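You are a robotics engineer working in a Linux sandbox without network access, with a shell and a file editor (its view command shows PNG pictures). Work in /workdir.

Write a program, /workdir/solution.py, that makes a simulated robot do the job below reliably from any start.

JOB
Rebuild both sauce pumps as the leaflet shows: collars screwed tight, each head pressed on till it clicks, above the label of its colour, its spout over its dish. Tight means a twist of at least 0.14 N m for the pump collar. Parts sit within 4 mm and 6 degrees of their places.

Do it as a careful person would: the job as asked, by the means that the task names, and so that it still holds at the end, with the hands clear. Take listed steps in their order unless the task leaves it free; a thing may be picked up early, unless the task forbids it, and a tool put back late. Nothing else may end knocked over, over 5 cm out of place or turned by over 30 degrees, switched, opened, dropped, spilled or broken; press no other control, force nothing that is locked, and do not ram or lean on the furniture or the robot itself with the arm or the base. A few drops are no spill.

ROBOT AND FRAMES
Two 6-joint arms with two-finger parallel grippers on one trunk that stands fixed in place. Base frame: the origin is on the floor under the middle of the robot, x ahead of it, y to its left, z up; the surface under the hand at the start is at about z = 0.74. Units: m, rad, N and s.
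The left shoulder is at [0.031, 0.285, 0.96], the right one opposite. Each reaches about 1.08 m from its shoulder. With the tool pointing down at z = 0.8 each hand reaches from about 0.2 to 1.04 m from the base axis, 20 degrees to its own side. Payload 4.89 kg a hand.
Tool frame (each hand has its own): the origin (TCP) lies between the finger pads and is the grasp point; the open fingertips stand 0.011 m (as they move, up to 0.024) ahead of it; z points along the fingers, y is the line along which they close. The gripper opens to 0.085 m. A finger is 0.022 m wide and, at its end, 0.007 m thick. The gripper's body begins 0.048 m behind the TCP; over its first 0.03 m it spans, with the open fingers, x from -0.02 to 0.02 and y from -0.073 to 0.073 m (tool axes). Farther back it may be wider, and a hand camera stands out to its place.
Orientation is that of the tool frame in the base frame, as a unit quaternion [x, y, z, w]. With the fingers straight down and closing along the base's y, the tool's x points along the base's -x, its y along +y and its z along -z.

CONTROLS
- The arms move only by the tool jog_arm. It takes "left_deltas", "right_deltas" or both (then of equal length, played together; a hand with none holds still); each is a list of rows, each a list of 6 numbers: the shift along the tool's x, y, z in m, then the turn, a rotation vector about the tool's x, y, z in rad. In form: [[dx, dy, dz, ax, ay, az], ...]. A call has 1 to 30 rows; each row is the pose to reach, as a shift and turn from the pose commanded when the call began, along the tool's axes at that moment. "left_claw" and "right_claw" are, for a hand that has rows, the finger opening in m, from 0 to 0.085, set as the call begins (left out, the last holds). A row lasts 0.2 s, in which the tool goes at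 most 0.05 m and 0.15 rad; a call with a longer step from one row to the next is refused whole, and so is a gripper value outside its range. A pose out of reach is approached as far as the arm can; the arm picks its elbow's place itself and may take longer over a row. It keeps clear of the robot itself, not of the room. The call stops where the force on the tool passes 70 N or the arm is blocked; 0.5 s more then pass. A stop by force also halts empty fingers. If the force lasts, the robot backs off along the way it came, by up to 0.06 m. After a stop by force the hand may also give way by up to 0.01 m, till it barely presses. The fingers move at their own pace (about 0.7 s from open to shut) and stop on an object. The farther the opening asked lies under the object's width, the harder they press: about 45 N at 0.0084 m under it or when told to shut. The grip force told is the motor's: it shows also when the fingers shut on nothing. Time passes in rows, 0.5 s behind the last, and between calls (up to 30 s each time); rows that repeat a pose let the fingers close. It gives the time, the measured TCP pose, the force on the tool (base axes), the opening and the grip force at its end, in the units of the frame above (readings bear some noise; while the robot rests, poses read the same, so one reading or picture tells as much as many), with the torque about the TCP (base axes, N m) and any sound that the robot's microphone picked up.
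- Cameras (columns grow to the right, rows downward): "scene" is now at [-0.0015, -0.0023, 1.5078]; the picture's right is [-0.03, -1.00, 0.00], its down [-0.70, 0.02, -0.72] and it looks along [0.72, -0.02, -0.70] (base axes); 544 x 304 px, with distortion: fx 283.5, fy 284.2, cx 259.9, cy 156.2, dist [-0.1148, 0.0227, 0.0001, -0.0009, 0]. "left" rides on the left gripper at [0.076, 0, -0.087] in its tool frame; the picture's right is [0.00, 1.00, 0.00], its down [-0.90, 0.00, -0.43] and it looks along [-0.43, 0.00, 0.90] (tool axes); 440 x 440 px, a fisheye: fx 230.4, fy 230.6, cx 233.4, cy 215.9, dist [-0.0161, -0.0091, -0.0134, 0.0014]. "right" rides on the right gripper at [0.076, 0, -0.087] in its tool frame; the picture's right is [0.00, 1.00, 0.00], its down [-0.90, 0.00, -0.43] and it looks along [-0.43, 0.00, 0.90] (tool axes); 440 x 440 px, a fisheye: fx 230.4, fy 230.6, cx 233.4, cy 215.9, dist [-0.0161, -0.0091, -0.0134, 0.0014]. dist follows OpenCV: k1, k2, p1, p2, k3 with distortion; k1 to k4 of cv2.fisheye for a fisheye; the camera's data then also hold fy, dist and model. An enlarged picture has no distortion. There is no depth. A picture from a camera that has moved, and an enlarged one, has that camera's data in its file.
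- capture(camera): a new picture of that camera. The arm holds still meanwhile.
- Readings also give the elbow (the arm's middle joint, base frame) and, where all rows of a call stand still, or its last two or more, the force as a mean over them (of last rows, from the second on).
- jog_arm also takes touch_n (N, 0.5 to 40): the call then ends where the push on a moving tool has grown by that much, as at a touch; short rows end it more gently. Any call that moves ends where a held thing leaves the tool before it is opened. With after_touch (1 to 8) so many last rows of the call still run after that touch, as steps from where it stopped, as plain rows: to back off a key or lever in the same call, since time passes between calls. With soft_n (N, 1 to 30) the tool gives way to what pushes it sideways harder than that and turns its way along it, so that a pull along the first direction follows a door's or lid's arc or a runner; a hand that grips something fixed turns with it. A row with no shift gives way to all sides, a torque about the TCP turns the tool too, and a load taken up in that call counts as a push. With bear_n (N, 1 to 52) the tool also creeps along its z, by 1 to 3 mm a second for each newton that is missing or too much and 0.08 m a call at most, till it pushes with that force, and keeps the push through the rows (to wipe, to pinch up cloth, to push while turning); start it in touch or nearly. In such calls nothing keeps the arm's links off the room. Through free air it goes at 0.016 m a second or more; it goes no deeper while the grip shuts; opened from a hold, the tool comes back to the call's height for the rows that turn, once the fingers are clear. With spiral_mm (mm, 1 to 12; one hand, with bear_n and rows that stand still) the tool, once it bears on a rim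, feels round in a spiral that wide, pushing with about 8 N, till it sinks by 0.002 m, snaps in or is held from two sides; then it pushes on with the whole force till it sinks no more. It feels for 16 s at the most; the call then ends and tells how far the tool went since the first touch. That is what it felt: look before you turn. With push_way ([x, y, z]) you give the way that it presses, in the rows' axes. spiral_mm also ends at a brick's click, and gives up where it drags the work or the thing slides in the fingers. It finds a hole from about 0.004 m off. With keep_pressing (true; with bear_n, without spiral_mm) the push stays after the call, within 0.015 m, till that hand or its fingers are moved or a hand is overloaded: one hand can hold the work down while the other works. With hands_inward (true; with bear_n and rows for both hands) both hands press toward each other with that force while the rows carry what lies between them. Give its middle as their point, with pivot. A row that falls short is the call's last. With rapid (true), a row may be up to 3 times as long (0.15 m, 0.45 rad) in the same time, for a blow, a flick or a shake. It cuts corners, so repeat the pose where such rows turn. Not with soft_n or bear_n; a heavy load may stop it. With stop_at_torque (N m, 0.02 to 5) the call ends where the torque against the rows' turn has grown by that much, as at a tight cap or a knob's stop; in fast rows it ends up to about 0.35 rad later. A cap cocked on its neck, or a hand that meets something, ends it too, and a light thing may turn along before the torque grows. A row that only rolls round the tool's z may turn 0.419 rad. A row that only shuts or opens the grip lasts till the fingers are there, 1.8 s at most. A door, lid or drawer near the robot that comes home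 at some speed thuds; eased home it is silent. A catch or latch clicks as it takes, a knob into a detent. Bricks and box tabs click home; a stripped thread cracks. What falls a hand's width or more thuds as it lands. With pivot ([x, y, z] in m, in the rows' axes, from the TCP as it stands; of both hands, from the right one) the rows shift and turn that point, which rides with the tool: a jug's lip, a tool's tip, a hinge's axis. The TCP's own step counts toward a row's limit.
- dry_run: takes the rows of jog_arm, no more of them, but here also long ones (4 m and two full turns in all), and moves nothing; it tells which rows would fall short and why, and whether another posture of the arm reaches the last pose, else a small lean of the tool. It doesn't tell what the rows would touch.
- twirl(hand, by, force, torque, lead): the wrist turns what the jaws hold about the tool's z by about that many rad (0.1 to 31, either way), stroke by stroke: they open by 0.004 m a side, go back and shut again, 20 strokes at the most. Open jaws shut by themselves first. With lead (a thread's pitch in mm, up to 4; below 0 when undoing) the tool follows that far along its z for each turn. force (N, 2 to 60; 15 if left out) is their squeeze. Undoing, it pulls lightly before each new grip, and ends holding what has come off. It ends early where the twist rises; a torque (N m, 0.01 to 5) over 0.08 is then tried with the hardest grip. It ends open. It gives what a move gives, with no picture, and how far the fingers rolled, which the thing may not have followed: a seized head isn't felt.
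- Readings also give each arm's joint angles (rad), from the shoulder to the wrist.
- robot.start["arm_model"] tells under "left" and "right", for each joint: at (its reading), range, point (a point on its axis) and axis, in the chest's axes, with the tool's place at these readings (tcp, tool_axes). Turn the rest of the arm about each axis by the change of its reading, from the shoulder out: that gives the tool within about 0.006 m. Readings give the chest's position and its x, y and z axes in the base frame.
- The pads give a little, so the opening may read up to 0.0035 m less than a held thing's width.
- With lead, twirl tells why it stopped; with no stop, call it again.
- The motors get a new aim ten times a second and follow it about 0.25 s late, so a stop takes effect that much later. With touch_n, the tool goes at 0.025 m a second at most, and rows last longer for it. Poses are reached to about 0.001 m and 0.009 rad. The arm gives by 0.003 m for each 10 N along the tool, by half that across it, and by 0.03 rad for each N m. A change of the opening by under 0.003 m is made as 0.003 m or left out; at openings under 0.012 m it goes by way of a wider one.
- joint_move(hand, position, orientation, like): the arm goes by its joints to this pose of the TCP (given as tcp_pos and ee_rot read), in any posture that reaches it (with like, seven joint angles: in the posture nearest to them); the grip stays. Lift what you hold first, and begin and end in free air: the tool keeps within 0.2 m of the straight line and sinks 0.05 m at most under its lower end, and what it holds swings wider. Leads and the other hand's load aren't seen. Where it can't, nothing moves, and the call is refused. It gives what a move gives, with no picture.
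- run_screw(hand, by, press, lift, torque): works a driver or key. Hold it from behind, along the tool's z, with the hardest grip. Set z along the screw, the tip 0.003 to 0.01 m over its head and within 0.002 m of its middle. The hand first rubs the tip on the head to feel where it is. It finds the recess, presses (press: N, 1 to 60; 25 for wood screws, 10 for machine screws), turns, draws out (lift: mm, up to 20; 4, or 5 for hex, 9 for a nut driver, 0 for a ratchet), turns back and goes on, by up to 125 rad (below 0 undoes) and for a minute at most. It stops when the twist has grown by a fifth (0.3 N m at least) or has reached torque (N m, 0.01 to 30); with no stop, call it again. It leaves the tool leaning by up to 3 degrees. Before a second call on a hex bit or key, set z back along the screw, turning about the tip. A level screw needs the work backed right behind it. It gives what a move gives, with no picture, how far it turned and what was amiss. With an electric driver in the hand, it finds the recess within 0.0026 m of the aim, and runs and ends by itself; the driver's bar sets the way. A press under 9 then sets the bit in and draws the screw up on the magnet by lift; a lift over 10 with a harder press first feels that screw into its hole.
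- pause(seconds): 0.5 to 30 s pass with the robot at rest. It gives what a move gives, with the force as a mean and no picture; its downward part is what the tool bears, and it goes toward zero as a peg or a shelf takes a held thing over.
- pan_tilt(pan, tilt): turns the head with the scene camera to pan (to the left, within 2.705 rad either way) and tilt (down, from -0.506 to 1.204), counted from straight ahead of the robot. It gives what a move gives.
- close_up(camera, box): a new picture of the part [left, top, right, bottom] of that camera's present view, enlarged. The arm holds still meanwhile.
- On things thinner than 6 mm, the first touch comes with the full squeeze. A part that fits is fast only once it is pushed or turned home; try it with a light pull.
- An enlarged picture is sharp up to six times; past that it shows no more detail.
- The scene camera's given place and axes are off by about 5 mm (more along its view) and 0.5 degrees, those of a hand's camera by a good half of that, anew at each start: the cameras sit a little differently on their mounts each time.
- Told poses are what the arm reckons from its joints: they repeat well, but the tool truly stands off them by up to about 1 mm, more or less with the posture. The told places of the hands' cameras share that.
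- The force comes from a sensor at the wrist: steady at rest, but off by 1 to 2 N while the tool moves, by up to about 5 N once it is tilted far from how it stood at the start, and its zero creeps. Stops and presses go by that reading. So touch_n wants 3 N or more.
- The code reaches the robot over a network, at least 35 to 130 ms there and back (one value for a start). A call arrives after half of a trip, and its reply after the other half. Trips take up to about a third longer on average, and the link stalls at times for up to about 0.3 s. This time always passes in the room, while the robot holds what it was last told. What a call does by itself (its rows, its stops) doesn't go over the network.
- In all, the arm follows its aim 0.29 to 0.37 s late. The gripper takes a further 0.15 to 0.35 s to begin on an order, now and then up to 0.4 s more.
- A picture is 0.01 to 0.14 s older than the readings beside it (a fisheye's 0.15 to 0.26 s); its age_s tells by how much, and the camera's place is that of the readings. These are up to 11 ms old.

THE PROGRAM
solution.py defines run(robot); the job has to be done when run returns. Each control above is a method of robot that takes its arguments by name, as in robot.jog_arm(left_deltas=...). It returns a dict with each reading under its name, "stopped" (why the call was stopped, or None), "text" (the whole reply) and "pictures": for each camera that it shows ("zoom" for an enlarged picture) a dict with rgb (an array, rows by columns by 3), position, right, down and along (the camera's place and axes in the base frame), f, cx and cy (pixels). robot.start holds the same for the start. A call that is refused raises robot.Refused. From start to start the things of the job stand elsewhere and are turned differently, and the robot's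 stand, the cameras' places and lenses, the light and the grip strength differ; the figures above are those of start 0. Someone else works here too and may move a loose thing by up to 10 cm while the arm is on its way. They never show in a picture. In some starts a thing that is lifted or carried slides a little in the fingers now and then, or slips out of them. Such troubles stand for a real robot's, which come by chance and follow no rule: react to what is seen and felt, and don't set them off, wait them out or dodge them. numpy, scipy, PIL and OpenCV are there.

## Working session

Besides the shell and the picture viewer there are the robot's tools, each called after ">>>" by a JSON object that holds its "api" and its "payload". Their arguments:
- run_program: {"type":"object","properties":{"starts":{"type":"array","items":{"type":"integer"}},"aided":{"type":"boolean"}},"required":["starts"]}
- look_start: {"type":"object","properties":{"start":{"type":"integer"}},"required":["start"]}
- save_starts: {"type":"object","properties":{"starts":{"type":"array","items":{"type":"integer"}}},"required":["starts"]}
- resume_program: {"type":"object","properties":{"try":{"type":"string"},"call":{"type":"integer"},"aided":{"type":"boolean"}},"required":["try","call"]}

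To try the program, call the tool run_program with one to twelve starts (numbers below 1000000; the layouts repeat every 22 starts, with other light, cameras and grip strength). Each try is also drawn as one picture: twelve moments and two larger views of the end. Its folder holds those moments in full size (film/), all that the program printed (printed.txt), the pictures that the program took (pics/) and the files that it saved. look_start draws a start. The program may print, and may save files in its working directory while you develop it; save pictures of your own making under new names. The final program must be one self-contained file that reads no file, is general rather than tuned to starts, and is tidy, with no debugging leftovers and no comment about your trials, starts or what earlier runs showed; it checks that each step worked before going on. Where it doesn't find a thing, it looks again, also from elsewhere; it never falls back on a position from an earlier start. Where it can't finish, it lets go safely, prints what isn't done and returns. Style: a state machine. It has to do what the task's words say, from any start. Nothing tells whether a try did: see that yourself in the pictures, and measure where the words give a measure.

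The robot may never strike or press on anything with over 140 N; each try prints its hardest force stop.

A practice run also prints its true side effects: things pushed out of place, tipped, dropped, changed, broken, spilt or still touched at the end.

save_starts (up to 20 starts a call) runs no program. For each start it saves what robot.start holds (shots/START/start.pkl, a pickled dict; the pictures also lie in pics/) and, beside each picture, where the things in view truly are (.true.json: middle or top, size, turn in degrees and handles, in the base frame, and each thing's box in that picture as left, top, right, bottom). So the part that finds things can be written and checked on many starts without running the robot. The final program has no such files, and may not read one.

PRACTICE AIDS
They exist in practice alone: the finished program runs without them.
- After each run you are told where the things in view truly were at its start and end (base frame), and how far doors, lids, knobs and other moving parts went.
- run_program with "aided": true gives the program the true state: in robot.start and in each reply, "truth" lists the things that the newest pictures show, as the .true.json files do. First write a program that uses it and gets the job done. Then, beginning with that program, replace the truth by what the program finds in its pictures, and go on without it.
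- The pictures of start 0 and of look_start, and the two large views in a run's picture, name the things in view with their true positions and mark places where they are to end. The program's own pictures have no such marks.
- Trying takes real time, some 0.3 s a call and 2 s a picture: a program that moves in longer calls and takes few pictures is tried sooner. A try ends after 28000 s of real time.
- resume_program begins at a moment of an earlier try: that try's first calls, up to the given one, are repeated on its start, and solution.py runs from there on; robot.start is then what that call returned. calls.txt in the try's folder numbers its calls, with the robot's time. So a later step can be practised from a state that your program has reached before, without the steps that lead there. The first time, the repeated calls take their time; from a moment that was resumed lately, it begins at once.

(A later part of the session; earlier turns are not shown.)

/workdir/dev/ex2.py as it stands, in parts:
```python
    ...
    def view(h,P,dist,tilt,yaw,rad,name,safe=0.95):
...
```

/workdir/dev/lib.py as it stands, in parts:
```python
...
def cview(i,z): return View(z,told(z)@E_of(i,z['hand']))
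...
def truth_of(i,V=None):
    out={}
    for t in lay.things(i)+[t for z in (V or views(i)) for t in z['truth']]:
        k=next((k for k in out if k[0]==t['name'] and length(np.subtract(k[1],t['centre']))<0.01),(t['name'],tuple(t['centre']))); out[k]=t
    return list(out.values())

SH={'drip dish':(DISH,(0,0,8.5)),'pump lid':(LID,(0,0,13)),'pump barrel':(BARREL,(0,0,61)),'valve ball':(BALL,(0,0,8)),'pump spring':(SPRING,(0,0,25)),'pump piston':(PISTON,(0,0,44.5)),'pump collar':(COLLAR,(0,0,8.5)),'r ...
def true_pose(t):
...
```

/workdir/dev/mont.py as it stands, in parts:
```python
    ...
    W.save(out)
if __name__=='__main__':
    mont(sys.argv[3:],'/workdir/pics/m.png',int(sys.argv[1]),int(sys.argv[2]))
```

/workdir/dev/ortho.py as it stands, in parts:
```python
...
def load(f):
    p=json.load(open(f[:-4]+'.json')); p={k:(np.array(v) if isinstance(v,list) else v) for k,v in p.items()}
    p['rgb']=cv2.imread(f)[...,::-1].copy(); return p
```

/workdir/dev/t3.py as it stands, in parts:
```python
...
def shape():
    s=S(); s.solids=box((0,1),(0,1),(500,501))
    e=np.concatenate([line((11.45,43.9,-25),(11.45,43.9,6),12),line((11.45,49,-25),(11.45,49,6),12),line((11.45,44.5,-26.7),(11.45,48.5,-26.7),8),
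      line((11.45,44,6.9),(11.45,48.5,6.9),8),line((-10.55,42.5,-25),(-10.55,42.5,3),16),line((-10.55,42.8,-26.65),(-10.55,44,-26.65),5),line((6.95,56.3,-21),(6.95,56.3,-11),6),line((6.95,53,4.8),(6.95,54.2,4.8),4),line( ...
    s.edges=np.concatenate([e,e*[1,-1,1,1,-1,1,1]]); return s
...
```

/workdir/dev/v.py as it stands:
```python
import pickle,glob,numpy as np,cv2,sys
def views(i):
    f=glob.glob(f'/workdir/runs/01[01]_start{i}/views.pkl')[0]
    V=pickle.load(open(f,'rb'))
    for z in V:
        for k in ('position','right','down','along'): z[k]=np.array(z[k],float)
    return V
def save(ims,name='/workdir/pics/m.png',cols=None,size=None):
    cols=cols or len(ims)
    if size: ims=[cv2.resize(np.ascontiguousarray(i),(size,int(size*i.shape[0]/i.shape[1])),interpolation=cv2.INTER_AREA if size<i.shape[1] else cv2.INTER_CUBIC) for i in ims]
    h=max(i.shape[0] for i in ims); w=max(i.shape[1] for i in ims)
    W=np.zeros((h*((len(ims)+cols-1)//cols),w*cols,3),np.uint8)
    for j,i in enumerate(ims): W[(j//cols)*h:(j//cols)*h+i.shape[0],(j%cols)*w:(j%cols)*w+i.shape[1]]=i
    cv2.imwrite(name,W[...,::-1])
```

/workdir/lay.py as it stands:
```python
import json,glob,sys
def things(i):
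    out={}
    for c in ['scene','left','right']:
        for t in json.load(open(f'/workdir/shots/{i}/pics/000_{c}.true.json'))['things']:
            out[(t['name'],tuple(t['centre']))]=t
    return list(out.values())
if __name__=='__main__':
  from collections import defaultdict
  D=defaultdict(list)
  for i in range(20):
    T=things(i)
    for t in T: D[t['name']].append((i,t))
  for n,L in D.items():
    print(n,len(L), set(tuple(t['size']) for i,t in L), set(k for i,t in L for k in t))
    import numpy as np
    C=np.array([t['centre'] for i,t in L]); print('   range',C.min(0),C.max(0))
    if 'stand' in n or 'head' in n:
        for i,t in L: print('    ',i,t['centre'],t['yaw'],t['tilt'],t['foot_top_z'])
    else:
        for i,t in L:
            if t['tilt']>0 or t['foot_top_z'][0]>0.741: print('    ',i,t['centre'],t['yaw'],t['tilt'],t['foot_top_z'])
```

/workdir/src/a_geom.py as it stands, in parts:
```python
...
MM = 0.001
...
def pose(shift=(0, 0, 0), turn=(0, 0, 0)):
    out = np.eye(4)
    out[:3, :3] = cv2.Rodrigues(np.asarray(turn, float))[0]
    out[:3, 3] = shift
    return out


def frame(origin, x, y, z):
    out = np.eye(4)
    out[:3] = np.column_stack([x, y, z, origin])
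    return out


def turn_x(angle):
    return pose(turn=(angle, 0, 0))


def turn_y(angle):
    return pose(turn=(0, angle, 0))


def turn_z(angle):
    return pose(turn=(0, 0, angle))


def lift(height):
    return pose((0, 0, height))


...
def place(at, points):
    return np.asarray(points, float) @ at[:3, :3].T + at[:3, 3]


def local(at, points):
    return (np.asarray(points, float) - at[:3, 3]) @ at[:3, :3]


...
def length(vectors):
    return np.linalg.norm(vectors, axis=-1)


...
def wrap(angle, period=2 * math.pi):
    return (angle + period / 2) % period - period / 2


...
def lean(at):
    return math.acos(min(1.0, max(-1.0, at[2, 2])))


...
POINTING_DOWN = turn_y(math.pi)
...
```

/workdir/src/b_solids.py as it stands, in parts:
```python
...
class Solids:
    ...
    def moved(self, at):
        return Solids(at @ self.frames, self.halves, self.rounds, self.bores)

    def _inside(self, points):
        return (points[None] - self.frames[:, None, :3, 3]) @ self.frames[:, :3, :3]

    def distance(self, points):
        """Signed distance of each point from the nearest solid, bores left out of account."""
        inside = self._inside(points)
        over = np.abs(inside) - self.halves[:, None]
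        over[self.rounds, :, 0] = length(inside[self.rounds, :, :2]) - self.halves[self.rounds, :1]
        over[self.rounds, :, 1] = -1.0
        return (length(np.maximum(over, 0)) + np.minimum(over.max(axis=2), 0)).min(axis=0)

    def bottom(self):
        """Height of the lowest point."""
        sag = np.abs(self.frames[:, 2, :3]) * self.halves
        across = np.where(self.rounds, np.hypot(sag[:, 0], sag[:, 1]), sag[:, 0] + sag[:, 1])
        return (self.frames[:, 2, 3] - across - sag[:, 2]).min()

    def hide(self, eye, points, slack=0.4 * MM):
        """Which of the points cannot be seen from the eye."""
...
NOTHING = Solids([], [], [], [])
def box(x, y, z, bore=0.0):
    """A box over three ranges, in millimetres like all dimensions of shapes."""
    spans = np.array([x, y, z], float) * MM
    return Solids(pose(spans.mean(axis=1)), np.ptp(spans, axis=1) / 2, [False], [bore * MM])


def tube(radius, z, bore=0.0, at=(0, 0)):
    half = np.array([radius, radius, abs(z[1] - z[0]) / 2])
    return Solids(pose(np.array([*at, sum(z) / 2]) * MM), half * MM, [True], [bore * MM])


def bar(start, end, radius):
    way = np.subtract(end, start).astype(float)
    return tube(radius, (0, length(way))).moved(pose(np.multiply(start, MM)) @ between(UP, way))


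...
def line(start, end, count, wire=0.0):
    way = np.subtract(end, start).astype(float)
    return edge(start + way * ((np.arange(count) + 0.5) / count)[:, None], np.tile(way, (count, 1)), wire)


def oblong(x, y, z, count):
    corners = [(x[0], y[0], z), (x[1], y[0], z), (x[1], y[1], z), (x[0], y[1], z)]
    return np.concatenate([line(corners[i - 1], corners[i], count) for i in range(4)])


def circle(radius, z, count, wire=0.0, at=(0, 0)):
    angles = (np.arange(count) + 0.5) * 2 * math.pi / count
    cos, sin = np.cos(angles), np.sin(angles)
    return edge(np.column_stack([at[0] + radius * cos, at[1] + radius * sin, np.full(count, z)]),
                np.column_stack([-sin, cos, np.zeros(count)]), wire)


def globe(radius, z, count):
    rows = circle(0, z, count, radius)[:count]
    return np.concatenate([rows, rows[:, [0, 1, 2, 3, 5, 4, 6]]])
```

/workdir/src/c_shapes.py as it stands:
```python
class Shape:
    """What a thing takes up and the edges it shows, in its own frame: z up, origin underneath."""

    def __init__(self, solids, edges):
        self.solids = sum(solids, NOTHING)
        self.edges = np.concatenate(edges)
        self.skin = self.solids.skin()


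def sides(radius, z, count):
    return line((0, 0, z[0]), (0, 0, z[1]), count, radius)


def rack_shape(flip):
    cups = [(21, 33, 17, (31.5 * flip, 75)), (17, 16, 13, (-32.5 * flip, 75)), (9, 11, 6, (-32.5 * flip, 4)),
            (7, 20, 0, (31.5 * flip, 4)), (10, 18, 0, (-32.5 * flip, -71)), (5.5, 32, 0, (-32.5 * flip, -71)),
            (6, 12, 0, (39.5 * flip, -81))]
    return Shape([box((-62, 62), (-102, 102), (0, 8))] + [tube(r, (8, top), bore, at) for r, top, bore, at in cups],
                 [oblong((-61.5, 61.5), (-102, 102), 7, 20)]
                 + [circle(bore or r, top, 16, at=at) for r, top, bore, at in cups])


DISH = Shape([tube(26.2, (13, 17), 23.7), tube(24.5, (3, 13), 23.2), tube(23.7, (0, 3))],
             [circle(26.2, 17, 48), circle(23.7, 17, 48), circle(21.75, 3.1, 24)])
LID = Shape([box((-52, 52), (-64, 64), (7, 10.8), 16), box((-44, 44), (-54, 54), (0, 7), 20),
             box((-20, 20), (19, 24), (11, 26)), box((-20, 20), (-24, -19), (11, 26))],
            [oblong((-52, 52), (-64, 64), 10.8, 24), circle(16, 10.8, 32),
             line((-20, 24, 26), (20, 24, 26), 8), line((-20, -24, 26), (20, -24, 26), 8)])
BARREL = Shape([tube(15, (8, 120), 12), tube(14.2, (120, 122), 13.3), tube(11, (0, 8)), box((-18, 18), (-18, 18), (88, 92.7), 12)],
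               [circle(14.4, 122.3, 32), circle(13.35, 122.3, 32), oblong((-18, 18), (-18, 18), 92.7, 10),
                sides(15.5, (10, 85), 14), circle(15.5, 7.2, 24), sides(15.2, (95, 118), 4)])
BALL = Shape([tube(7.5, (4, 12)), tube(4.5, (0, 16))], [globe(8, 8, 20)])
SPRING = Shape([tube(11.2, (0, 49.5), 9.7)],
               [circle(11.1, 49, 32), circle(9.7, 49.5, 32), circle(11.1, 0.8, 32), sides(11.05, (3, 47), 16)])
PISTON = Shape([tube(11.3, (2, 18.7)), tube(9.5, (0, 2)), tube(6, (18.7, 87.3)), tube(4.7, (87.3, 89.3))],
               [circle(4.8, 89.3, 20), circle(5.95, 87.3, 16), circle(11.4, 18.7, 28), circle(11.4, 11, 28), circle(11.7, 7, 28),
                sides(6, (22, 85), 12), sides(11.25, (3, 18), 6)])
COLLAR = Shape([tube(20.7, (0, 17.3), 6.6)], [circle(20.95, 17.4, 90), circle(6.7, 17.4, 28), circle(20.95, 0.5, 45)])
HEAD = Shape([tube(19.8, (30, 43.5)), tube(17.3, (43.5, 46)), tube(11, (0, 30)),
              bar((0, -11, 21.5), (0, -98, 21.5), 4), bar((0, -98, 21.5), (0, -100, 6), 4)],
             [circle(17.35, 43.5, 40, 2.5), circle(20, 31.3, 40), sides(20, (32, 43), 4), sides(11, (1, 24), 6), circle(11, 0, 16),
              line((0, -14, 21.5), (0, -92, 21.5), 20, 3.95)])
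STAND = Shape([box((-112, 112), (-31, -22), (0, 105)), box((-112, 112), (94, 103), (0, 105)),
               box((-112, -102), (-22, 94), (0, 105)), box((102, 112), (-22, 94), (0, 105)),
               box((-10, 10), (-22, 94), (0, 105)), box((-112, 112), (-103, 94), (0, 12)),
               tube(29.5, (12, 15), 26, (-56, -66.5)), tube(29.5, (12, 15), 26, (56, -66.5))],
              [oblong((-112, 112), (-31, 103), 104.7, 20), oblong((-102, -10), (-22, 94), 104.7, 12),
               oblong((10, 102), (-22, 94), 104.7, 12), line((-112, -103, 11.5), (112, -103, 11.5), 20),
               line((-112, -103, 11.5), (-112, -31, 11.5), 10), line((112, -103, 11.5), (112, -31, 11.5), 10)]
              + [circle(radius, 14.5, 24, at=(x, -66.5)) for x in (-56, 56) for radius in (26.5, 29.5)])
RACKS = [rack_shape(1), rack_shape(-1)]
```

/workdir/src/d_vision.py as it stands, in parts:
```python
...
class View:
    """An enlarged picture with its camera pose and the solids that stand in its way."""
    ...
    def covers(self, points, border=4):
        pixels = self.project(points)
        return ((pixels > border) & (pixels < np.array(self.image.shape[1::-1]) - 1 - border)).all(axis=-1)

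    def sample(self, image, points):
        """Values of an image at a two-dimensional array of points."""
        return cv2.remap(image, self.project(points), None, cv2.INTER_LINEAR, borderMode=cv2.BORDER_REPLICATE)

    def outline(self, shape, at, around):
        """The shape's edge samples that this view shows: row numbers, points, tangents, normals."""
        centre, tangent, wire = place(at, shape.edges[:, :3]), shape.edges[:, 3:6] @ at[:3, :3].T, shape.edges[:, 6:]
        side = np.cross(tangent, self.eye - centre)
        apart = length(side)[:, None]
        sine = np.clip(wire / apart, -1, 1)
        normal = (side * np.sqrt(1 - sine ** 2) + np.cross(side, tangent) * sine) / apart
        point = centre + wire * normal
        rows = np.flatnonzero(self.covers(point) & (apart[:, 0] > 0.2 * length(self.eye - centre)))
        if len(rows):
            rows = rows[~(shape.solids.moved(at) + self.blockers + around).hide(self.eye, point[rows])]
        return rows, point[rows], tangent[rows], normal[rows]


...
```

```bash
cd /workdir && python - <<'E'
s=open('src/b_solids.py').read()
s=s.replace('''        """Signed distance of each point from the nearest solid, bores left out of account."""
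        inside = self._inside(points)
        over = np.abs(inside) - self.halves[:, None]
        over[self.rounds, :, 0] = length(inside[self.rounds, :, :2]) - self.halves[self.rounds, :1]
        over[self.rounds, :, 1] = -1.0
        return (length(np.maximum(over, 0)) + np.minimum(over.max(axis=2), 0)).min(axis=0)
''','''        """Signed distance of each point from the nearest solid."""
        inside = self._inside(points)
        radial = np.hypot(inside[..., 0], inside[..., 1])
        over = np.abs(inside) - self.halves[:, None]
        over[self.rounds, :, 0] = radial[self.rounds] - self.halves[self.rounds, :1]
        over[self.rounds, :, 1] = -1.0
        outer = length(np.maximum(over, 0)) + np.minimum(over.max(axis=2), 0)
        return np.maximum(outer, np.where(self.bores > 0, self.bores, -1.0)[:, None] - radial).min(axis=0)
''')
open('src/b_solids.py','w').write(s)
s=open('src/c_shapes.py').read()
s=s.replace('''    def __init__(self, solids, edges):
        self.solids = sum(solids, NOTHING)
        self.edges = np.concatenate(edges)
        self.skin = self.solids.skin()
''','''    def __init__(self, solids, edges, **colours):
        self.solids = sum(solids, NOTHING)
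        self.edges = np.concatenate(edges)
        self.colours = {name: np.concatenate(rows)[:, :3] for name, rows in colours.items()}
        self.skin = self.solids.skin()
''')
s=s.replace('''                 + [circle(bore or r, top, 16, at=at) for r, top, bore, at in cups])''','''                 + [circle(bore or r, top, 16, at=at) for r, top, bore, at in cups],
                 light=[oblong((-54, 54), (-94, 94), 8, 5), line((0, -90, 8), (0, 90, 8), 5)])''')
s=s.replace("circle(21.75, 3.1, 24)])","circle(21.75, 3.1, 24)],\n             dark=[circle(10, 12, 4), circle(20, 15, 10)])")
s=s.replace("line((-20, -24, 26), (20, -24, 26), 8)])","line((-20, -24, 26), (20, -24, 26), 8)],\n            light=[oblong((-45, 45), (-57, 57), 11, 5)])")
s=s.replace("sides(15.2, (95, 118), 4)])","sides(15.2, (95, 118), 4)],\n               light=[circle(10, z, 4) for z in (12, 40, 68)] + [circle(17, 92, 8)])")
s=s.replace("[globe(8, 8, 20)])","[globe(8, 8, 20)], light=[circle(1.5, 10, 4)])")
s=s.replace("sides(11.05, (3, 47), 16)])","sides(11.05, (3, 47), 16)],\n               wiry=[circle(7, z, 4) for z in (5, 15, 25, 35, 45)])")
s=s.replace("sides(11.25, (3, 18), 6)])","sides(11.25, (3, 18), 6)],\n               dark=[circle(8.5, 16, 6)], light=[circle(1.5, 87, 3)])")
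s=s.replace("circle(20.95, 0.5, 45)])","circle(20.95, 0.5, 45)],\n               dark=[circle(11, 17, 6), circle(17, 17, 8)])")
s=s.replace('''HEAD = Shape([tube(19.8, (30, 43.5)), tube(17.3, (43.5, 46)), tube(11, (0, 30)),
              bar((0, -11, 21.5), (0, -98, 21.5), 4), bar((0, -98, 21.5), (0, -100, 6), 4)],
             [circle(17.35, 43.5, 40, 2.5), circle(20, 31.3, 40), sides(20, (32, 43), 4), sides(11, (1, 24), 6), circle(11, 0, 16),
              line((0, -14, 21.5), (0, -92, 21.5), 20, 3.95)])
''','''CREAM_HEAD, RED_HEAD = head_shape("light"), head_shape("red")
LEAFLET = Shape([box((-210, 210), (-2, 2), (0, 297)).moved(turn_x(-0.47)), box((-210, 210), (135, 195), (0, 265))],
                [line((-210, 0, 2), (210, 0, 2), 40)] + [line((x, 0, 2), (x, 60, 120), 12) for x in (-210, 210)],
                light=[line((-200, y, 2 * y), (200, y, 2 * y), 10) for y in (6, 40)])
''')
s=s.replace('''DISH = ''','''def head_shape(colour):
    return Shape([tube(19.8, (30, 43.5)), tube(17.3, (43.5, 46)), tube(11, (0, 30)),
                  bar((0, -11, 21.5), (0, -98, 21.5), 4), bar((0, -98, 21.5), (0, -100, 6), 4)],
                 [circle(17.35, 43.5, 40, 2.5), circle(20, 31.3, 40), sides(20, (32, 43), 4), sides(11, (1, 24), 6),
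                  circle(11, 0, 16), line((0, -14, 21.5), (0, -92, 21.5), 20, 3.95)],
                 **{colour: [circle(15, 42, 12)]})


DISH = ''',1)
s=s.replace("for radius in (26.5, 29.5)])","for radius in (26.5, 29.5)],\n              light=[oblong((-107, 107), (-26.5, 98.5), 105, 5), line((0, -20, 105), (0, 90, 105), 5),\n                     line((-100, -96, 12), (100, -96, 12), 6)])")
open('src/c_shapes.py','w').write(s)
E
sed -i "s/'red pump head':(HEAD/'red pump head':(RED_HEAD/; s/'cream pump head':(HEAD/'cream pump head':(CREAM_HEAD/" dev/lib.py
cat > src/e_kinds.py <<'E'
# ---------------------------------------------------------------------------------------------
# The things on the table
# ---------------------------------------------------------------------------------------------

TABLE = 0.74
RACK_HEIGHT = 8 * MM


class Kind:
    """A sort of thing: its shape, how many there are, and the ways it can rest.

    Each rest is a turn from the upright, with the period of the headings that look different.
    """

    def __init__(self, name, shape, number, period, tipped=(), sure=0.5, sway=0.02):
        self.name, self.shape, self.number, self.period, self.sure, self.sway = name, shape, number, period, sure, sway
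        self.rests = [(lift(-shape.solids.moved(turn).bottom()) @ turn, cycle)
                      for turn, cycle in [(np.eye(4), period), *tipped]]
        self.centre = (shape.skin.min(axis=0) + shape.skin.max(axis=0)) / 2
        self.radius = length(shape.skin - self.centre).max()


class Thing:
    def __init__(self, kind, at, score):
        self.kind, self.shape, self.pose, self.score = kind, kind.shape, at, score

    def solids(self):
        return self.shape.solids.moved(self.pose)

    def skin(self):
        return place(self.pose, self.shape.skin)

    def centre(self):
        return place(self.pose, self.kind.centre)


def solids_of(things, near, radius):
    return sum((thing.solids() for thing in things if length(thing.centre() - near) < radius + thing.kind.radius), NOTHING)


ROUND, QUARTER, HALF, FULL = 0.0, math.pi / 2, math.pi, 2 * math.pi
KINDS = {kind.name: kind for kind in (
    Kind("stand", STAND, 1, FULL, sway=0.003),
    Kind("leaflet", LEAFLET, 1, FULL, sway=0.003),
    Kind("left rack", RACKS[0], 1, FULL, sway=0.003),
    Kind("right rack", RACKS[1], 1, FULL, sway=0.003),
    Kind("lid", LID, 2, HALF),
    Kind("red head", RED_HEAD, 1, FULL, [(turn_y(side * 1.3), FULL) for side in (1, -1)], sway=0.08),
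    Kind("barrel", BARREL, 2, QUARTER, [(turn_y(1.54), FULL)]),
    Kind("cream head", CREAM_HEAD, 1, FULL, [(turn_y(side * 1.3), FULL) for side in (1, -1)], sway=0.08),
    Kind("dish", DISH, 2, ROUND),
    Kind("collar", COLLAR, 2, ROUND),
    Kind("piston", PISTON, 2, ROUND, [(turn_y(1.64), FULL)]),
    Kind("spring", SPRING, 2, ROUND, [(turn_y(QUARTER), HALF)]),
    Kind("ball", BALL, 2, ROUND, sway=0.0),
)}
E
cat > src/f_search.py <<'E'
# ---------------------------------------------------------------------------------------------
# Searching the table
# ---------------------------------------------------------------------------------------------

CHANNELS = ("edge 0", "edge 45", "edge 90", "edge 135", "dark", "light", "red", "wiry")
CELL, LAYER = 2 * MM, 4 * MM


class Overhead:
    """A view redrawn as seen straight down from its eye, with one value per channel and cell."""

    def __init__(self, view):
        corners = np.array([(u, v, view.focal) for u in (0, 440) for v in (0, 440)]) - [*view.centre, 0]
        rays = corners @ view.camera[:3, :3].T
        self.eye, self.height = view.eye, view.eye[2] - TABLE
        ground = view.eye[:2] + np.clip(rays[:, :2] / np.maximum(-rays[:, 2:], 1e-6), -1.6, 1.6) * self.height
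        self.low = ground.min(axis=0)
        xs, ys = (np.arange(low, high, CELL / 2) for low, high in zip(self.low, ground.max(axis=0)))
        points = np.stack(np.broadcast_arrays(xs[:, None], ys[None], TABLE), axis=-1)
        smooth = 0.3 * CELL * view.focal / self.height
        image = view.sample(cv2.GaussianBlur(view.image, (0, 0), smooth), points)
        valid = view.covers(points) & ~self._blocked(view, points)
        warmth = image[..., 0] - image[..., 2]
        blue = np.median(image[valid & (warmth < np.percentile(warmth[valid], 5) + 0.2)], axis=0)
        warmth, brightness = warmth - (blue[0] - blue[2]), image.mean(axis=2) - blue.mean()
        gx, gy = np.gradient(cv2.GaussianBlur(image, (0, 0), 0.7), axis=(0, 1))
        power = (gx ** 2 + gy ** 2).sum(axis=2)
        ridge = power / (cv2.dilate(power, np.ones((3, 3))) + 0.03 ** 2)
        cos, sin = (cv2.GaussianBlur(part.sum(axis=2) * ridge / (power + 1e-9), (0, 0), 1.1) * 1.8
                    for part in (gy ** 2 - gx ** 2, -2 * gx * gy))
        neutral = np.minimum(ramp(warmth, 0.1, 0.28), ramp(warmth, 0.95, 0.7))
        channels = [cos, sin, -cos, -sin, np.minimum(neutral, ramp(brightness, 0.0, -0.2)),
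                    np.minimum(neutral, ramp(brightness, -0.2, 0.05)), ramp(warmth, 0.6, 0.9),
                    ramp(cv2.GaussianBlur(np.minimum(np.sqrt(power), 0.12), (0, 0), 2.5), 0.02, 0.07)]
        self.values = (np.clip(np.dstack(channels), -1, 1) * 100 * valid[..., None]).astype(np.int8)
        self.valid = valid.astype(np.int8)

    @staticmethod
    def _blocked(view, points):
        coarse = points[::6, ::6]
        hidden = view.blockers.hide(view.eye, coarse.reshape(-1, 3), slack=-2 * MM).reshape(coarse.shape[:2])
        return np.kron(hidden, np.ones((6, 6), bool))[:points.shape[0], :points.shape[1]]

    def cells(self, axis, coordinates, height):
        """Which of the coordinates, at a height over the table, fall on which rows or columns."""
        spread = (coordinates - self.eye[axis]) * self.height / max(self.height - height, 1e-3)
        index = np.rint((self.eye[axis] + spread - self.low[axis]) / (CELL / 2)).astype(int)
        inside = np.flatnonzero((index >= 0) & (index < self.valid.shape[axis]))
        return (slice(inside[0], inside[-1] + 1) if len(inside) else slice(0, 0)), index[inside]


def ramp(values, low, high):
    return np.clip((values - low) * (2 / (high - low)) - 1, -1, 1)


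class Search:
    """Finds things in a set of views: templates on stacked layers propose, edge fits decide."""

    def __init__(self, views, low, high):
        self.views, self.overheads = views, [Overhead(view) for view in views]
        self.xs, self.ys = (np.arange(a, b, CELL) for a, b in zip(low, high))
        self.layers = {}

    def layer(self, level):
        if level not in self.layers:
            total = np.zeros((len(self.xs), len(self.ys), len(CHANNELS)), np.int16)
            count = np.zeros(total.shape[:2], np.int16)
            for overhead in self.overheads:
                (rows, i), (columns, j) = overhead.cells(0, self.xs, level * LAYER), overhead.cells(1, self.ys, level * LAYER)
                total[rows, columns] += overhead.values[i][:, j]
                count[rows, columns] += overhead.valid[i][:, j]
            self.layers[level] = np.moveaxis((total / (count[..., None] + np.float32(0.2))).astype(np.int8), 2, 0).copy()
        return self.layers[level]

    def marks(self, shape, rest):
        """Points of a resting shape that show from above: colour marks, then level edges with their bearings."""
        above = View({"rgb": np.zeros((440, 440, 3)), "f": 2000, "cx": 220, "cy": 220}, lift(3.0) @ POINTING_DOWN)
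        _, points, tangents, _ = above.outline(shape, rest, NOTHING)
        level = np.abs(tangents[:, 2]) < 0.4
        stride = 1 + level.sum() // 90
        coloured = [(point, CHANNELS.index(name)) for name, points in shape.colours.items() for point in place(rest, points)]
        return coloured, points[level][::stride], np.arctan2(tangents[level, 1], tangents[level, 0])[::stride]

    def propose(self, kind, rest, period, number):
        """The best few poses for one way of resting, by trying marks on ever fewer candidates."""
        coloured, points, bearings = self.marks(kind.shape, rest)
        anchor, anchor_channel = coloured[0]
        stride = 2 if kind.radius > 0.075 else 1
        i, j = (index * stride for index in np.nonzero(self.layer(round(anchor[2] / LAYER))[anchor_channel, ::stride, ::stride] > -10))
        headings = np.linspace(0, period, max(1, round(period * min(kind.radius, 0.1) / (1.5 * CELL * stride))), endpoint=False)
        i, j, k = np.repeat(i, len(headings)), np.repeat(j, len(headings)), np.tile(np.arange(len(headings)), len(i))
        marks = [(point, np.full(len(headings), channel), 0.3 / len(coloured)) for point, channel in coloured]
        marks += [(point, np.rint((bearing + headings) / (math.pi / 4)).astype(int) % 4, 0.7 / len(points))
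                  for point, bearing in zip(points, bearings)]
        merit = np.zeros(len(i), np.float32)
        for done, index in enumerate(np.random.default_rng(0).permutation(len(marks)), 1):
            point, channels, weight = marks[index]
            offset = np.rint(np.exp(1j * headings) * complex(*(point - anchor)[:2]) / CELL)
            values = self.layer(round(point[2] / LAYER))
            rows = np.clip(i + offset.real.astype(int)[k], 0, len(self.xs) - 1)
            columns = np.clip(j + offset.imag.astype(int)[k], 0, len(self.ys) - 1)
            merit += values[channels[k], rows, columns] * np.float32(weight / 100)
            if done % 8 == 0 and len(merit) > 4000:
                keep = np.argpartition(-merit, len(merit) // 4)[:len(merit) // 4]
                i, j, k, merit = i[keep], j[keep], k[keep], merit[keep]
        found = []
        while len(found) < number and len(merit):
            best = merit.argmax()
            found.append((float(merit[best]), pose((self.xs[i[best]], self.ys[j[best]], TABLE)) @ turn_z(headings[k[best]])
                          @ pose((-anchor[0], -anchor[1], 0)) @ rest))
            keep = (np.hypot(i - i[best], j - j[best]) > 5 * stride) | (np.abs(wrap(headings[k] - headings[k[best]], period or 1)) > 0.5)
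            i, j, k, merit = i[keep], j[keep], k[keep], merit[keep]
        return found

    def find(self, kind, known, number):
        """Up to that many things of a kind, best first, that take no known thing's place."""
        proposals = [found for rest, period in kind.rests for height in (0, RACK_HEIGHT)[:1 + (kind.radius < 0.075)]
                     for found in self.propose(kind, lift(height) @ rest, period, 10)]
        candidates = []
        for merit, at in sorted(proposals, key=lambda proposal: -proposal[0]):
            thing = Thing(kind, at, 0.0)
            if len(candidates) < 4 + 3 * number and fits_in(thing, known):
                views = [view for view in self.views if view.covers(thing.skin()[::20]).mean() > 0.3]
                fit = locate(thing, views, known, 3 * MM)
                candidates.append(Thing(kind, fit.pose, (fit.score + merit) / 2))
                candidates[-1].parts = (fit.score, merit)
        found = []
        for thing in sorted(candidates, key=lambda thing: -thing.score):
            if len(found) < number and fits_in(thing, known + found):
                found.append(thing)
        return found


def fits_in(thing, others):
    """Whether a thing would stand there without running through the others."""
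    near = solids_of(others, thing.centre(), thing.kind.radius)
    if any(other.kind is thing.kind and length(other.centre() - thing.centre()) < 12 * MM for other in others):
        return False
    return not len(near.bores) or (near.distance(thing.skin()[::3]) < -1 * MM).mean() < 0.06


def locate(thing, views, others, play):
    """Fit a thing that rests on something to the views, from near its known pose."""
    kind, centre = thing.kind, thing.centre()
    spin = 0.0 if kind.period == ROUND and lean(thing.pose) < 0.5 else min(0.15, 1.5 * play / kind.radius)
    pivot = pose((centre[0], centre[1], thing.solids().bottom()))
    around = solids_of([other for other in others if other is not thing], centre, kind.radius + 0.1)
    return Fit(kind.shape, thing.pose, views, (play, play, 1.5 * MM, kind.sway, kind.sway, spin), pivot, around, 2 * play)
E
cat > src/c_zgripper.py <<'E'
def fingertips(opening):
    """How far the fingertips stand ahead of the tool point."""
    return math.sqrt(0.0571 ** 2 - (opening / 2 - 0.0052) ** 2) - 0.0327


def gripper(opening):
    """The hand with its camera and wrist, in the tool frame."""
    half, tip = opening / 2 / MM, fingertips(opening) / MM
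    solids = [box((-20, 20), (-38, 38), (-80, -48)), tube(42, (-190, -75)), tube(62, (-300, -170)),
              box((-60, -30), (-25, 25), (-127, -73))]
    for side in (1, -1):
        def span(low, high):
            return sorted((side * low, side * high))
        solids += [box((-11, 11), span(half, half + 7), (tip - 38, tip)),
                   box((-8, 8), span(half + 7, half + 14), (tip - 38, tip - 5)),
                   box((-20, 20), span(half + 1, half + 15), (tip - 52, tip - 33)),
                   box((-20, 20), span(max(0.0, half / 2 - 4), half + 32), (-85, tip - 42))]
    return sum(solids, NOTHING)
E
cd dev; cat > det.py <<'E'
from lib import *
NAME={'drip dish':'dish','pump lid':'lid','pump barrel':'barrel','valve ball':'ball','pump spring':'spring','pump piston':'piston','pump collar':'collar','red pump head':'red head','cream pump head':'cream head','twin pump stand':'stand'}
def sviews(i,V):
    out=[]
    for z in V:
        if z['name']=='survey': v=cview(i,z); v.blockers=gripper(0.085).moved(z['tool']); out.append(v)
    return out
if __name__=='__main__':
  rng=[int(a) for a in sys.argv[1:]] or range(20)
  for i in rng:
    V=views(i); T=[t for t in truth_of(i,V) if t['name'] in NAME]; t0=time.time()
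    S=Search(sviews(i,V),(0.5,-0.78),(1.3,0.78)); known=[]; rows=[]
    for n,k in KINDS.items():
        t1=time.time(); F=S.find(k,known,k.number+1); known+=F[:k.number]; s=''
        for q,f in enumerate(F):
            c=[t for t in T if NAME[t['name']]==n]; d=min([length(np.array(t['centre'])-f.centre()) for t in c] or [np.nan])*1000
            rows.append((i,n,q<k.number,d,f.score,*f.parts,*f.centre(),lean(f.pose),len(c)==k.number))
            s+=' %s%.2f(%.2f %.2f) d%.1f'%('' if q<k.number else '|| ',f.score,*f.parts,d)
        if len(rng)<3: print(n,s,'%.1fs'%(time.time()-t1))
    print(i,'time %.1f'%(time.time()-t0),len(S.layers),end='; ',flush=True)
    pickle.dump((rows,[(t.kind.name,t.pose,t.score) for t in known]),open(f'/workdir/dev/det_{i}.pkl','wb'))
E
python det.py 2
```

```text
stand  0.62(0.69 0.55) d0.7 || 0.45(0.48 0.43) d71.6 2.0s
leaflet  0.48(0.69 0.28) dnan 0.9s
left rack  0.59(0.58 0.59) dnan || 0.42(0.34 0.51) dnan 1.2s
right rack  0.62(0.62 0.62) dnan || 0.39(0.29 0.48) dnan 1.0s
lid  0.80(0.84 0.76) d0.8 0.79(0.88 0.70) d0.9 0.9s
red head  0.72(0.78 0.66) dnan || 0.52(0.46 0.58) dnan 6.6s
barrel  0.70(0.71 0.69) d1.4 0.69(0.77 0.60) d1.6 || 0.47(0.41 0.53) d533.4 9.4s
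cream head  0.67(0.70 0.63) d0.9 || 0.60(0.64 0.56) d31.9 19.3s
dish  0.74(0.72 0.76) d1.0 0.73(0.73 0.73) d1.2 || 0.52(0.44 0.61) d178.6 0.8s
collar  0.74(0.77 0.71) d0.5 0.73(0.77 0.69) d1.1 || 0.54(0.48 0.61) d125.0 0.9s
piston  0.64(0.81 0.48) d1.9 0.57(0.77 0.37) d1.4 || 0.36(0.34 0.38) d332.5 1.7s
spring  0.66(0.74 0.57) d1.1 0.58(0.66 0.50) d494.9 || 0.58(0.59 0.57) d0.9 0.8s
ball  0.64(0.64 0.63) d5.3 0.63(0.63 0.62) d6.9 || 0.61(0.53 0.69) d313.1 0.4s
2 time 47.5 25; /workdir/src/d_vision.py:31: RuntimeWarning: divide by zero encountered in divide
  sine = np.clip(wire / apart, -1, 1)
/workdir/src/d_vision.py:32: RuntimeWarning: invalid value encountered in divide
  normal = (side * np.sqrt(1 - sine ** 2) + np.cross(side, tangent) * sine) / apart
```

```bash
cd /workdir && python - <<'E'
s=open('src/d_vision.py').read()
s=s.replace("apart = length(side)[:, None]\n","apart = length(side)[:, None] + 1e-9\n")
open('src/d_vision.py','w').write(s)
s=open('src/f_search.py').read()
a=s.index('    def propose('); b=s.index('        headings = np.linspace')
s=s[:a]+'''    def footprint(self, things):
        """The cells that lie under any of the things."""
        mask = np.zeros((len(self.xs), len(self.ys)), np.uint8)
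        for thing in things:
            cells = (thing.skin()[:, 1::-1] - (self.ys[0], self.xs[0])) / CELL
            cv2.fillConvexPoly(mask, cv2.convexHull(cells.astype(np.int32)), 1)
        return mask

    def propose(self, kind, rest, period, allowed, number):
        """The best few poses for one way of resting, by trying marks on ever fewer candidates."""
        coloured, points, bearings = self.marks(kind.shape, rest)
        anchor, anchor_channel = coloured[0]
        stride = 2 if kind.radius > 0.075 else 1
        likely = allowed & (self.layer(round(anchor[2] / LAYER))[anchor_channel] > -10)
        i, j = (index * stride for index in np.nonzero(likely[::stride, ::stride]))
'''+s[b:]
a=s.index('    def find('); b=s.index('def fits_in')
s=s[:a]+'''    def find(self, kind, known, number):
        """Up to that many things of a kind, best first, that take no known thing's place."""
        racks = [thing for thing in known if "rack" in thing.kind.name]
        free = cv2.erode(self.footprint([thing for thing in known if thing.kind.radius > 0.075 and thing not in racks]),
                         np.ones((9, 9))) == 0
        levels = [(0.0, free), (RACK_HEIGHT, free & (cv2.dilate(self.footprint(racks), np.ones((41, 41))) > 0))]
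        candidates, found = [], []
        for rest, period in kind.rests:
            proposals = [(merit, Thing(kind, at, 0.0)) for height, allowed in levels
                         for merit, at in self.propose(kind, lift(height) @ rest, period, allowed, 16)]
            proposals = [(merit, thing) for merit, thing in proposals if is_borne(thing, racks) and fits_in(thing, known)]
            for merit, thing in sorted(proposals, key=lambda proposal: -proposal[0])[:2 + 2 * number]:
                views = [view for view in self.views if view.covers(thing.skin()[::20]).mean() > 0.3]
                fit = locate(thing, views, known, 3 * MM)
                candidates.append(Thing(kind, fit.pose, (fit.score + merit) / 2))
                candidates[-1].parts = (fit.score, merit)
            found = []
            for thing in sorted(candidates, key=lambda thing: -thing.score):
                if len(found) < number and fits_in(thing, known + found):
                    found.append(thing)
            if len(found) == number and found[-1].score > kind.sure + 0.08:
                break
        return found


def is_borne(thing, racks):
    """Whether a thing's height agrees with its standing on a rack or beside it."""
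    skin = thing.skin()
    low = skin[skin[:, 2] < skin[:, 2].min() + 2 * MM]
    over = np.mean([(np.abs(local(rack.pose, low)[:, :2]) < RACK_PLATE).all(axis=1) for rack in racks] or [0], axis=-1).max()
    return over > 0.2 if low[0, 2] > TABLE + RACK_HEIGHT / 2 else over < 0.6


'''+s[b:]
open('src/f_search.py','w').write(s)
s=open('src/e_kinds.py').read()
s=s.replace("RACK_HEIGHT = 8 * MM\n","RACK_HEIGHT = 8 * MM\nRACK_PLATE = np.array([62, 102]) * MM\n")
open('src/e_kinds.py','w').write(s)
E
cd dev; cat > detsum.py <<'E'
from lib import *
R=[r for i in range(20) for r in pickle.load(open(f'/workdir/dev/det_{i}.pkl','rb'))[0]]
for n in KINDS:
    a=[r for r in R if r[1]==n]; good=[r for r in a if r[2] and not r[3]>6]; bad=[r for r in a if r[2] and r[3]>6]; rest=[r for r in a if not r[2]]
    g=np.array([r[3:7] for r in good]); f=np.array([r[3:7] for r in rest] or [[0]*4]); 
    lo=min(good,key=lambda r:r[4]); hi=max(rest,key=lambda r:r[4]) if rest else [0]*9
    print('%-10s n=%d true min %.2f@%d med %.2f (fit %.2f/%.2f merit %.2f/%.2f) dmax %.1f | next max %.2f@%d (fit %.2f merit %.2f) med %.2f'%(n,len(good),lo[4],lo[0],np.median(g[:,1]),g[:,2].min(),np.median(g[:,2]),g[:,3].min(),np.median(g[:,3]),np.nanmax(np.r_[g[:,0],0]),hi[4],hi[0],f[:,2].max(),f[:,3].max(),np.median(f[:,1])))
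    for r in bad: print('      BAD',r[0],np.array(r[3:11]),r[11])
E
(OMP_NUM_THREADS=1 python det.py 0 1 2 3 4 5 6 7 8 9 & OMP_NUM_THREADS=1 python det.py 10 11 12 13 14 15 16 17 18 19; wait); echo; python detsum.py
```

```text
0 time 23.1 26; 10 time 29.3 26; 1 time 30.8 26; 11 time 29.7 26; 2 time 22.2 26; 12 time 23.4 26; 13 time 22.5 26; 3 time 29.9 26; 4 time 28.5 26; 14 time 30.5 26; 5 time 20.1 26; 15 time 23.3 26; 6 time 27.2 26; 16 time 27.8 26; 7 time 23.8 26; 17 time 23.8 26; 18 time 19.5 26; 8 time 24.7 26; 19 time 24.7 26; 9 time 26.4 26; 
stand      n=20 true min 0.58@10 med 0.66 (fit 0.61/0.71 merit 0.51/0.60) dmax 2.6 | next max 0.56@8 (fit 0.70 merit 0.50) med 0.46
leaflet    n=20 true min 0.14@12 med 0.36 (fit 0.00/0.44 merit 0.28/0.28) dmax 0.0 | next max 0.41@0 (fit 0.55 merit 0.28) med 0.14
left rack  n=20 true min 0.51@17 med 0.58 (fit 0.46/0.57 merit 0.55/0.59) dmax 0.0 | next max 0.44@18 (fit 0.53 merit 0.51) med 0.41
right rack n=20 true min 0.46@8 med 0.57 (fit 0.50/0.56 merit 0.42/0.58) dmax 0.0 | next max 0.49@0 (fit 0.61 merit 0.49) med 0.40
lid        n=35 true min 0.66@17 med 0.76 (fit 0.69/0.80 merit 0.60/0.71) dmax 2.5 | next max 0.62@4 (fit 0.80 merit 0.49) med 0.37
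      BAD 6 [175.48   0.33   0.25   0.42   0.74   0.41   0.76   0.01] True
      BAD 7 [152.36   0.33   0.27   0.4    0.84  -0.36   0.76   0.  ] True
      BAD 12 [267.24   0.53   0.59   0.47   1.18  -0.23   0.75   0.01] True
      BAD 13 [157.94   0.36   0.29   0.42   0.74  -0.31   0.76   0.  ] True
      BAD 18 [192.28   0.6    0.77   0.43   1.08  -0.16   0.75   0.01] True
red head   n=19 true min 0.58@13 med 0.67 (fit 0.51/0.67 merit 0.57/0.66) dmax 3.7 | next max 0.62@7 (fit 0.60 merit 0.63) med 0.55
      BAD 9 [ 7.95  0.57  0.55  0.58  0.68 -0.17  0.76  0.06] True
barrel     n=38 true min 0.53@0 med 0.66 (fit 0.52/0.69 merit 0.53/0.60) dmax 2.7 | next max 0.51@16 (fit 0.52 merit 0.55) med 0.48
      BAD 6 [580.9    0.46   0.42   0.49   0.53  -0.83   0.76   1.55] True
      BAD 9 [72.92  0.46  0.45  0.47  0.7   0.5   0.77  1.54] True
cream head n=20 true min 0.58@11 med 0.67 (fit 0.55/0.68 merit 0.57/0.66) dmax 4.4 | next max 0.64@7 (fit 0.74 merit 0.63) med 0.58
dish       n=40 true min 0.63@6 med 0.72 (fit 0.57/0.73 merit 0.59/0.71) dmax 2.5 | next max 0.55@14 (fit 0.48 merit 0.65) med 0.52
collar     n=39 true min 0.59@7 med 0.74 (fit 0.65/0.79 merit 0.51/0.69) dmax 2.0 | next max 0.59@14 (fit 0.57 merit 0.63) med 0.56
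      BAD 11 [327.12   0.59   0.56   0.61   0.65   0.01   0.75   0.  ] True
piston     n=39 true min 0.45@12 med 0.58 (fit 0.60/0.74 merit 0.19/0.47) dmax 3.1 | next max 0.41@0 (fit 0.53 merit 0.45) med 0.35
      BAD 13 [697.97   0.33   0.28   0.38   1.2    0.74   0.75   1.64] True
spring     n=36 true min 0.53@17 med 0.62 (fit 0.55/0.66 merit 0.48/0.58) dmax 2.9 | next max 0.62@4 (fit 0.75 merit 0.57) med 0.51
      BAD 2 [494.93   0.58   0.66   0.5    0.96   0.72   0.75   1.57] True
      BAD 6 [522.73   0.59   0.65   0.53   0.95   0.72   0.75   1.58] True
      BAD 9 [600.52   0.43   0.44   0.42   0.96  -0.53   0.75   1.57] True
      BAD 13 [321.5    0.6    0.61   0.6    0.96   0.72   0.75   1.58] True
ball       n=32 true min 0.57@14 med 0.63 (fit 0.48/0.59 merit 0.60/0.66) dmax 5.3 | next max 0.63@18 (fit 0.56 merit 0.71) med 0.57
      BAD 3 [247.94   0.6    0.52   0.67   0.86   0.34   0.76   0.  ] True
      BAD 4 [292.97   0.62   0.51   0.73   0.86   0.44   0.75   0.  ] True
      BAD 8 [99.65  0.61  0.54  0.68  0.86  0.44  0.76  0.  ] True
      BAD 9 [198.65   0.62   0.55   0.7    0.86   0.54   0.76   0.  ] True
      BAD 12 [39.95  0.62  0.53  0.71  0.91 -0.49  0.76  0.  ] True
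      BAD 13 [339.05   0.61   0.54   0.67   0.86   0.44   0.76   0.  ] True
      BAD 15 [271.82   0.54   0.52   0.56   0.86  -0.39   0.76   0.  ] True
      BAD 16 [277.56   0.63   0.55   0.71   0.91  -0.49   0.76   0.  ] True
```

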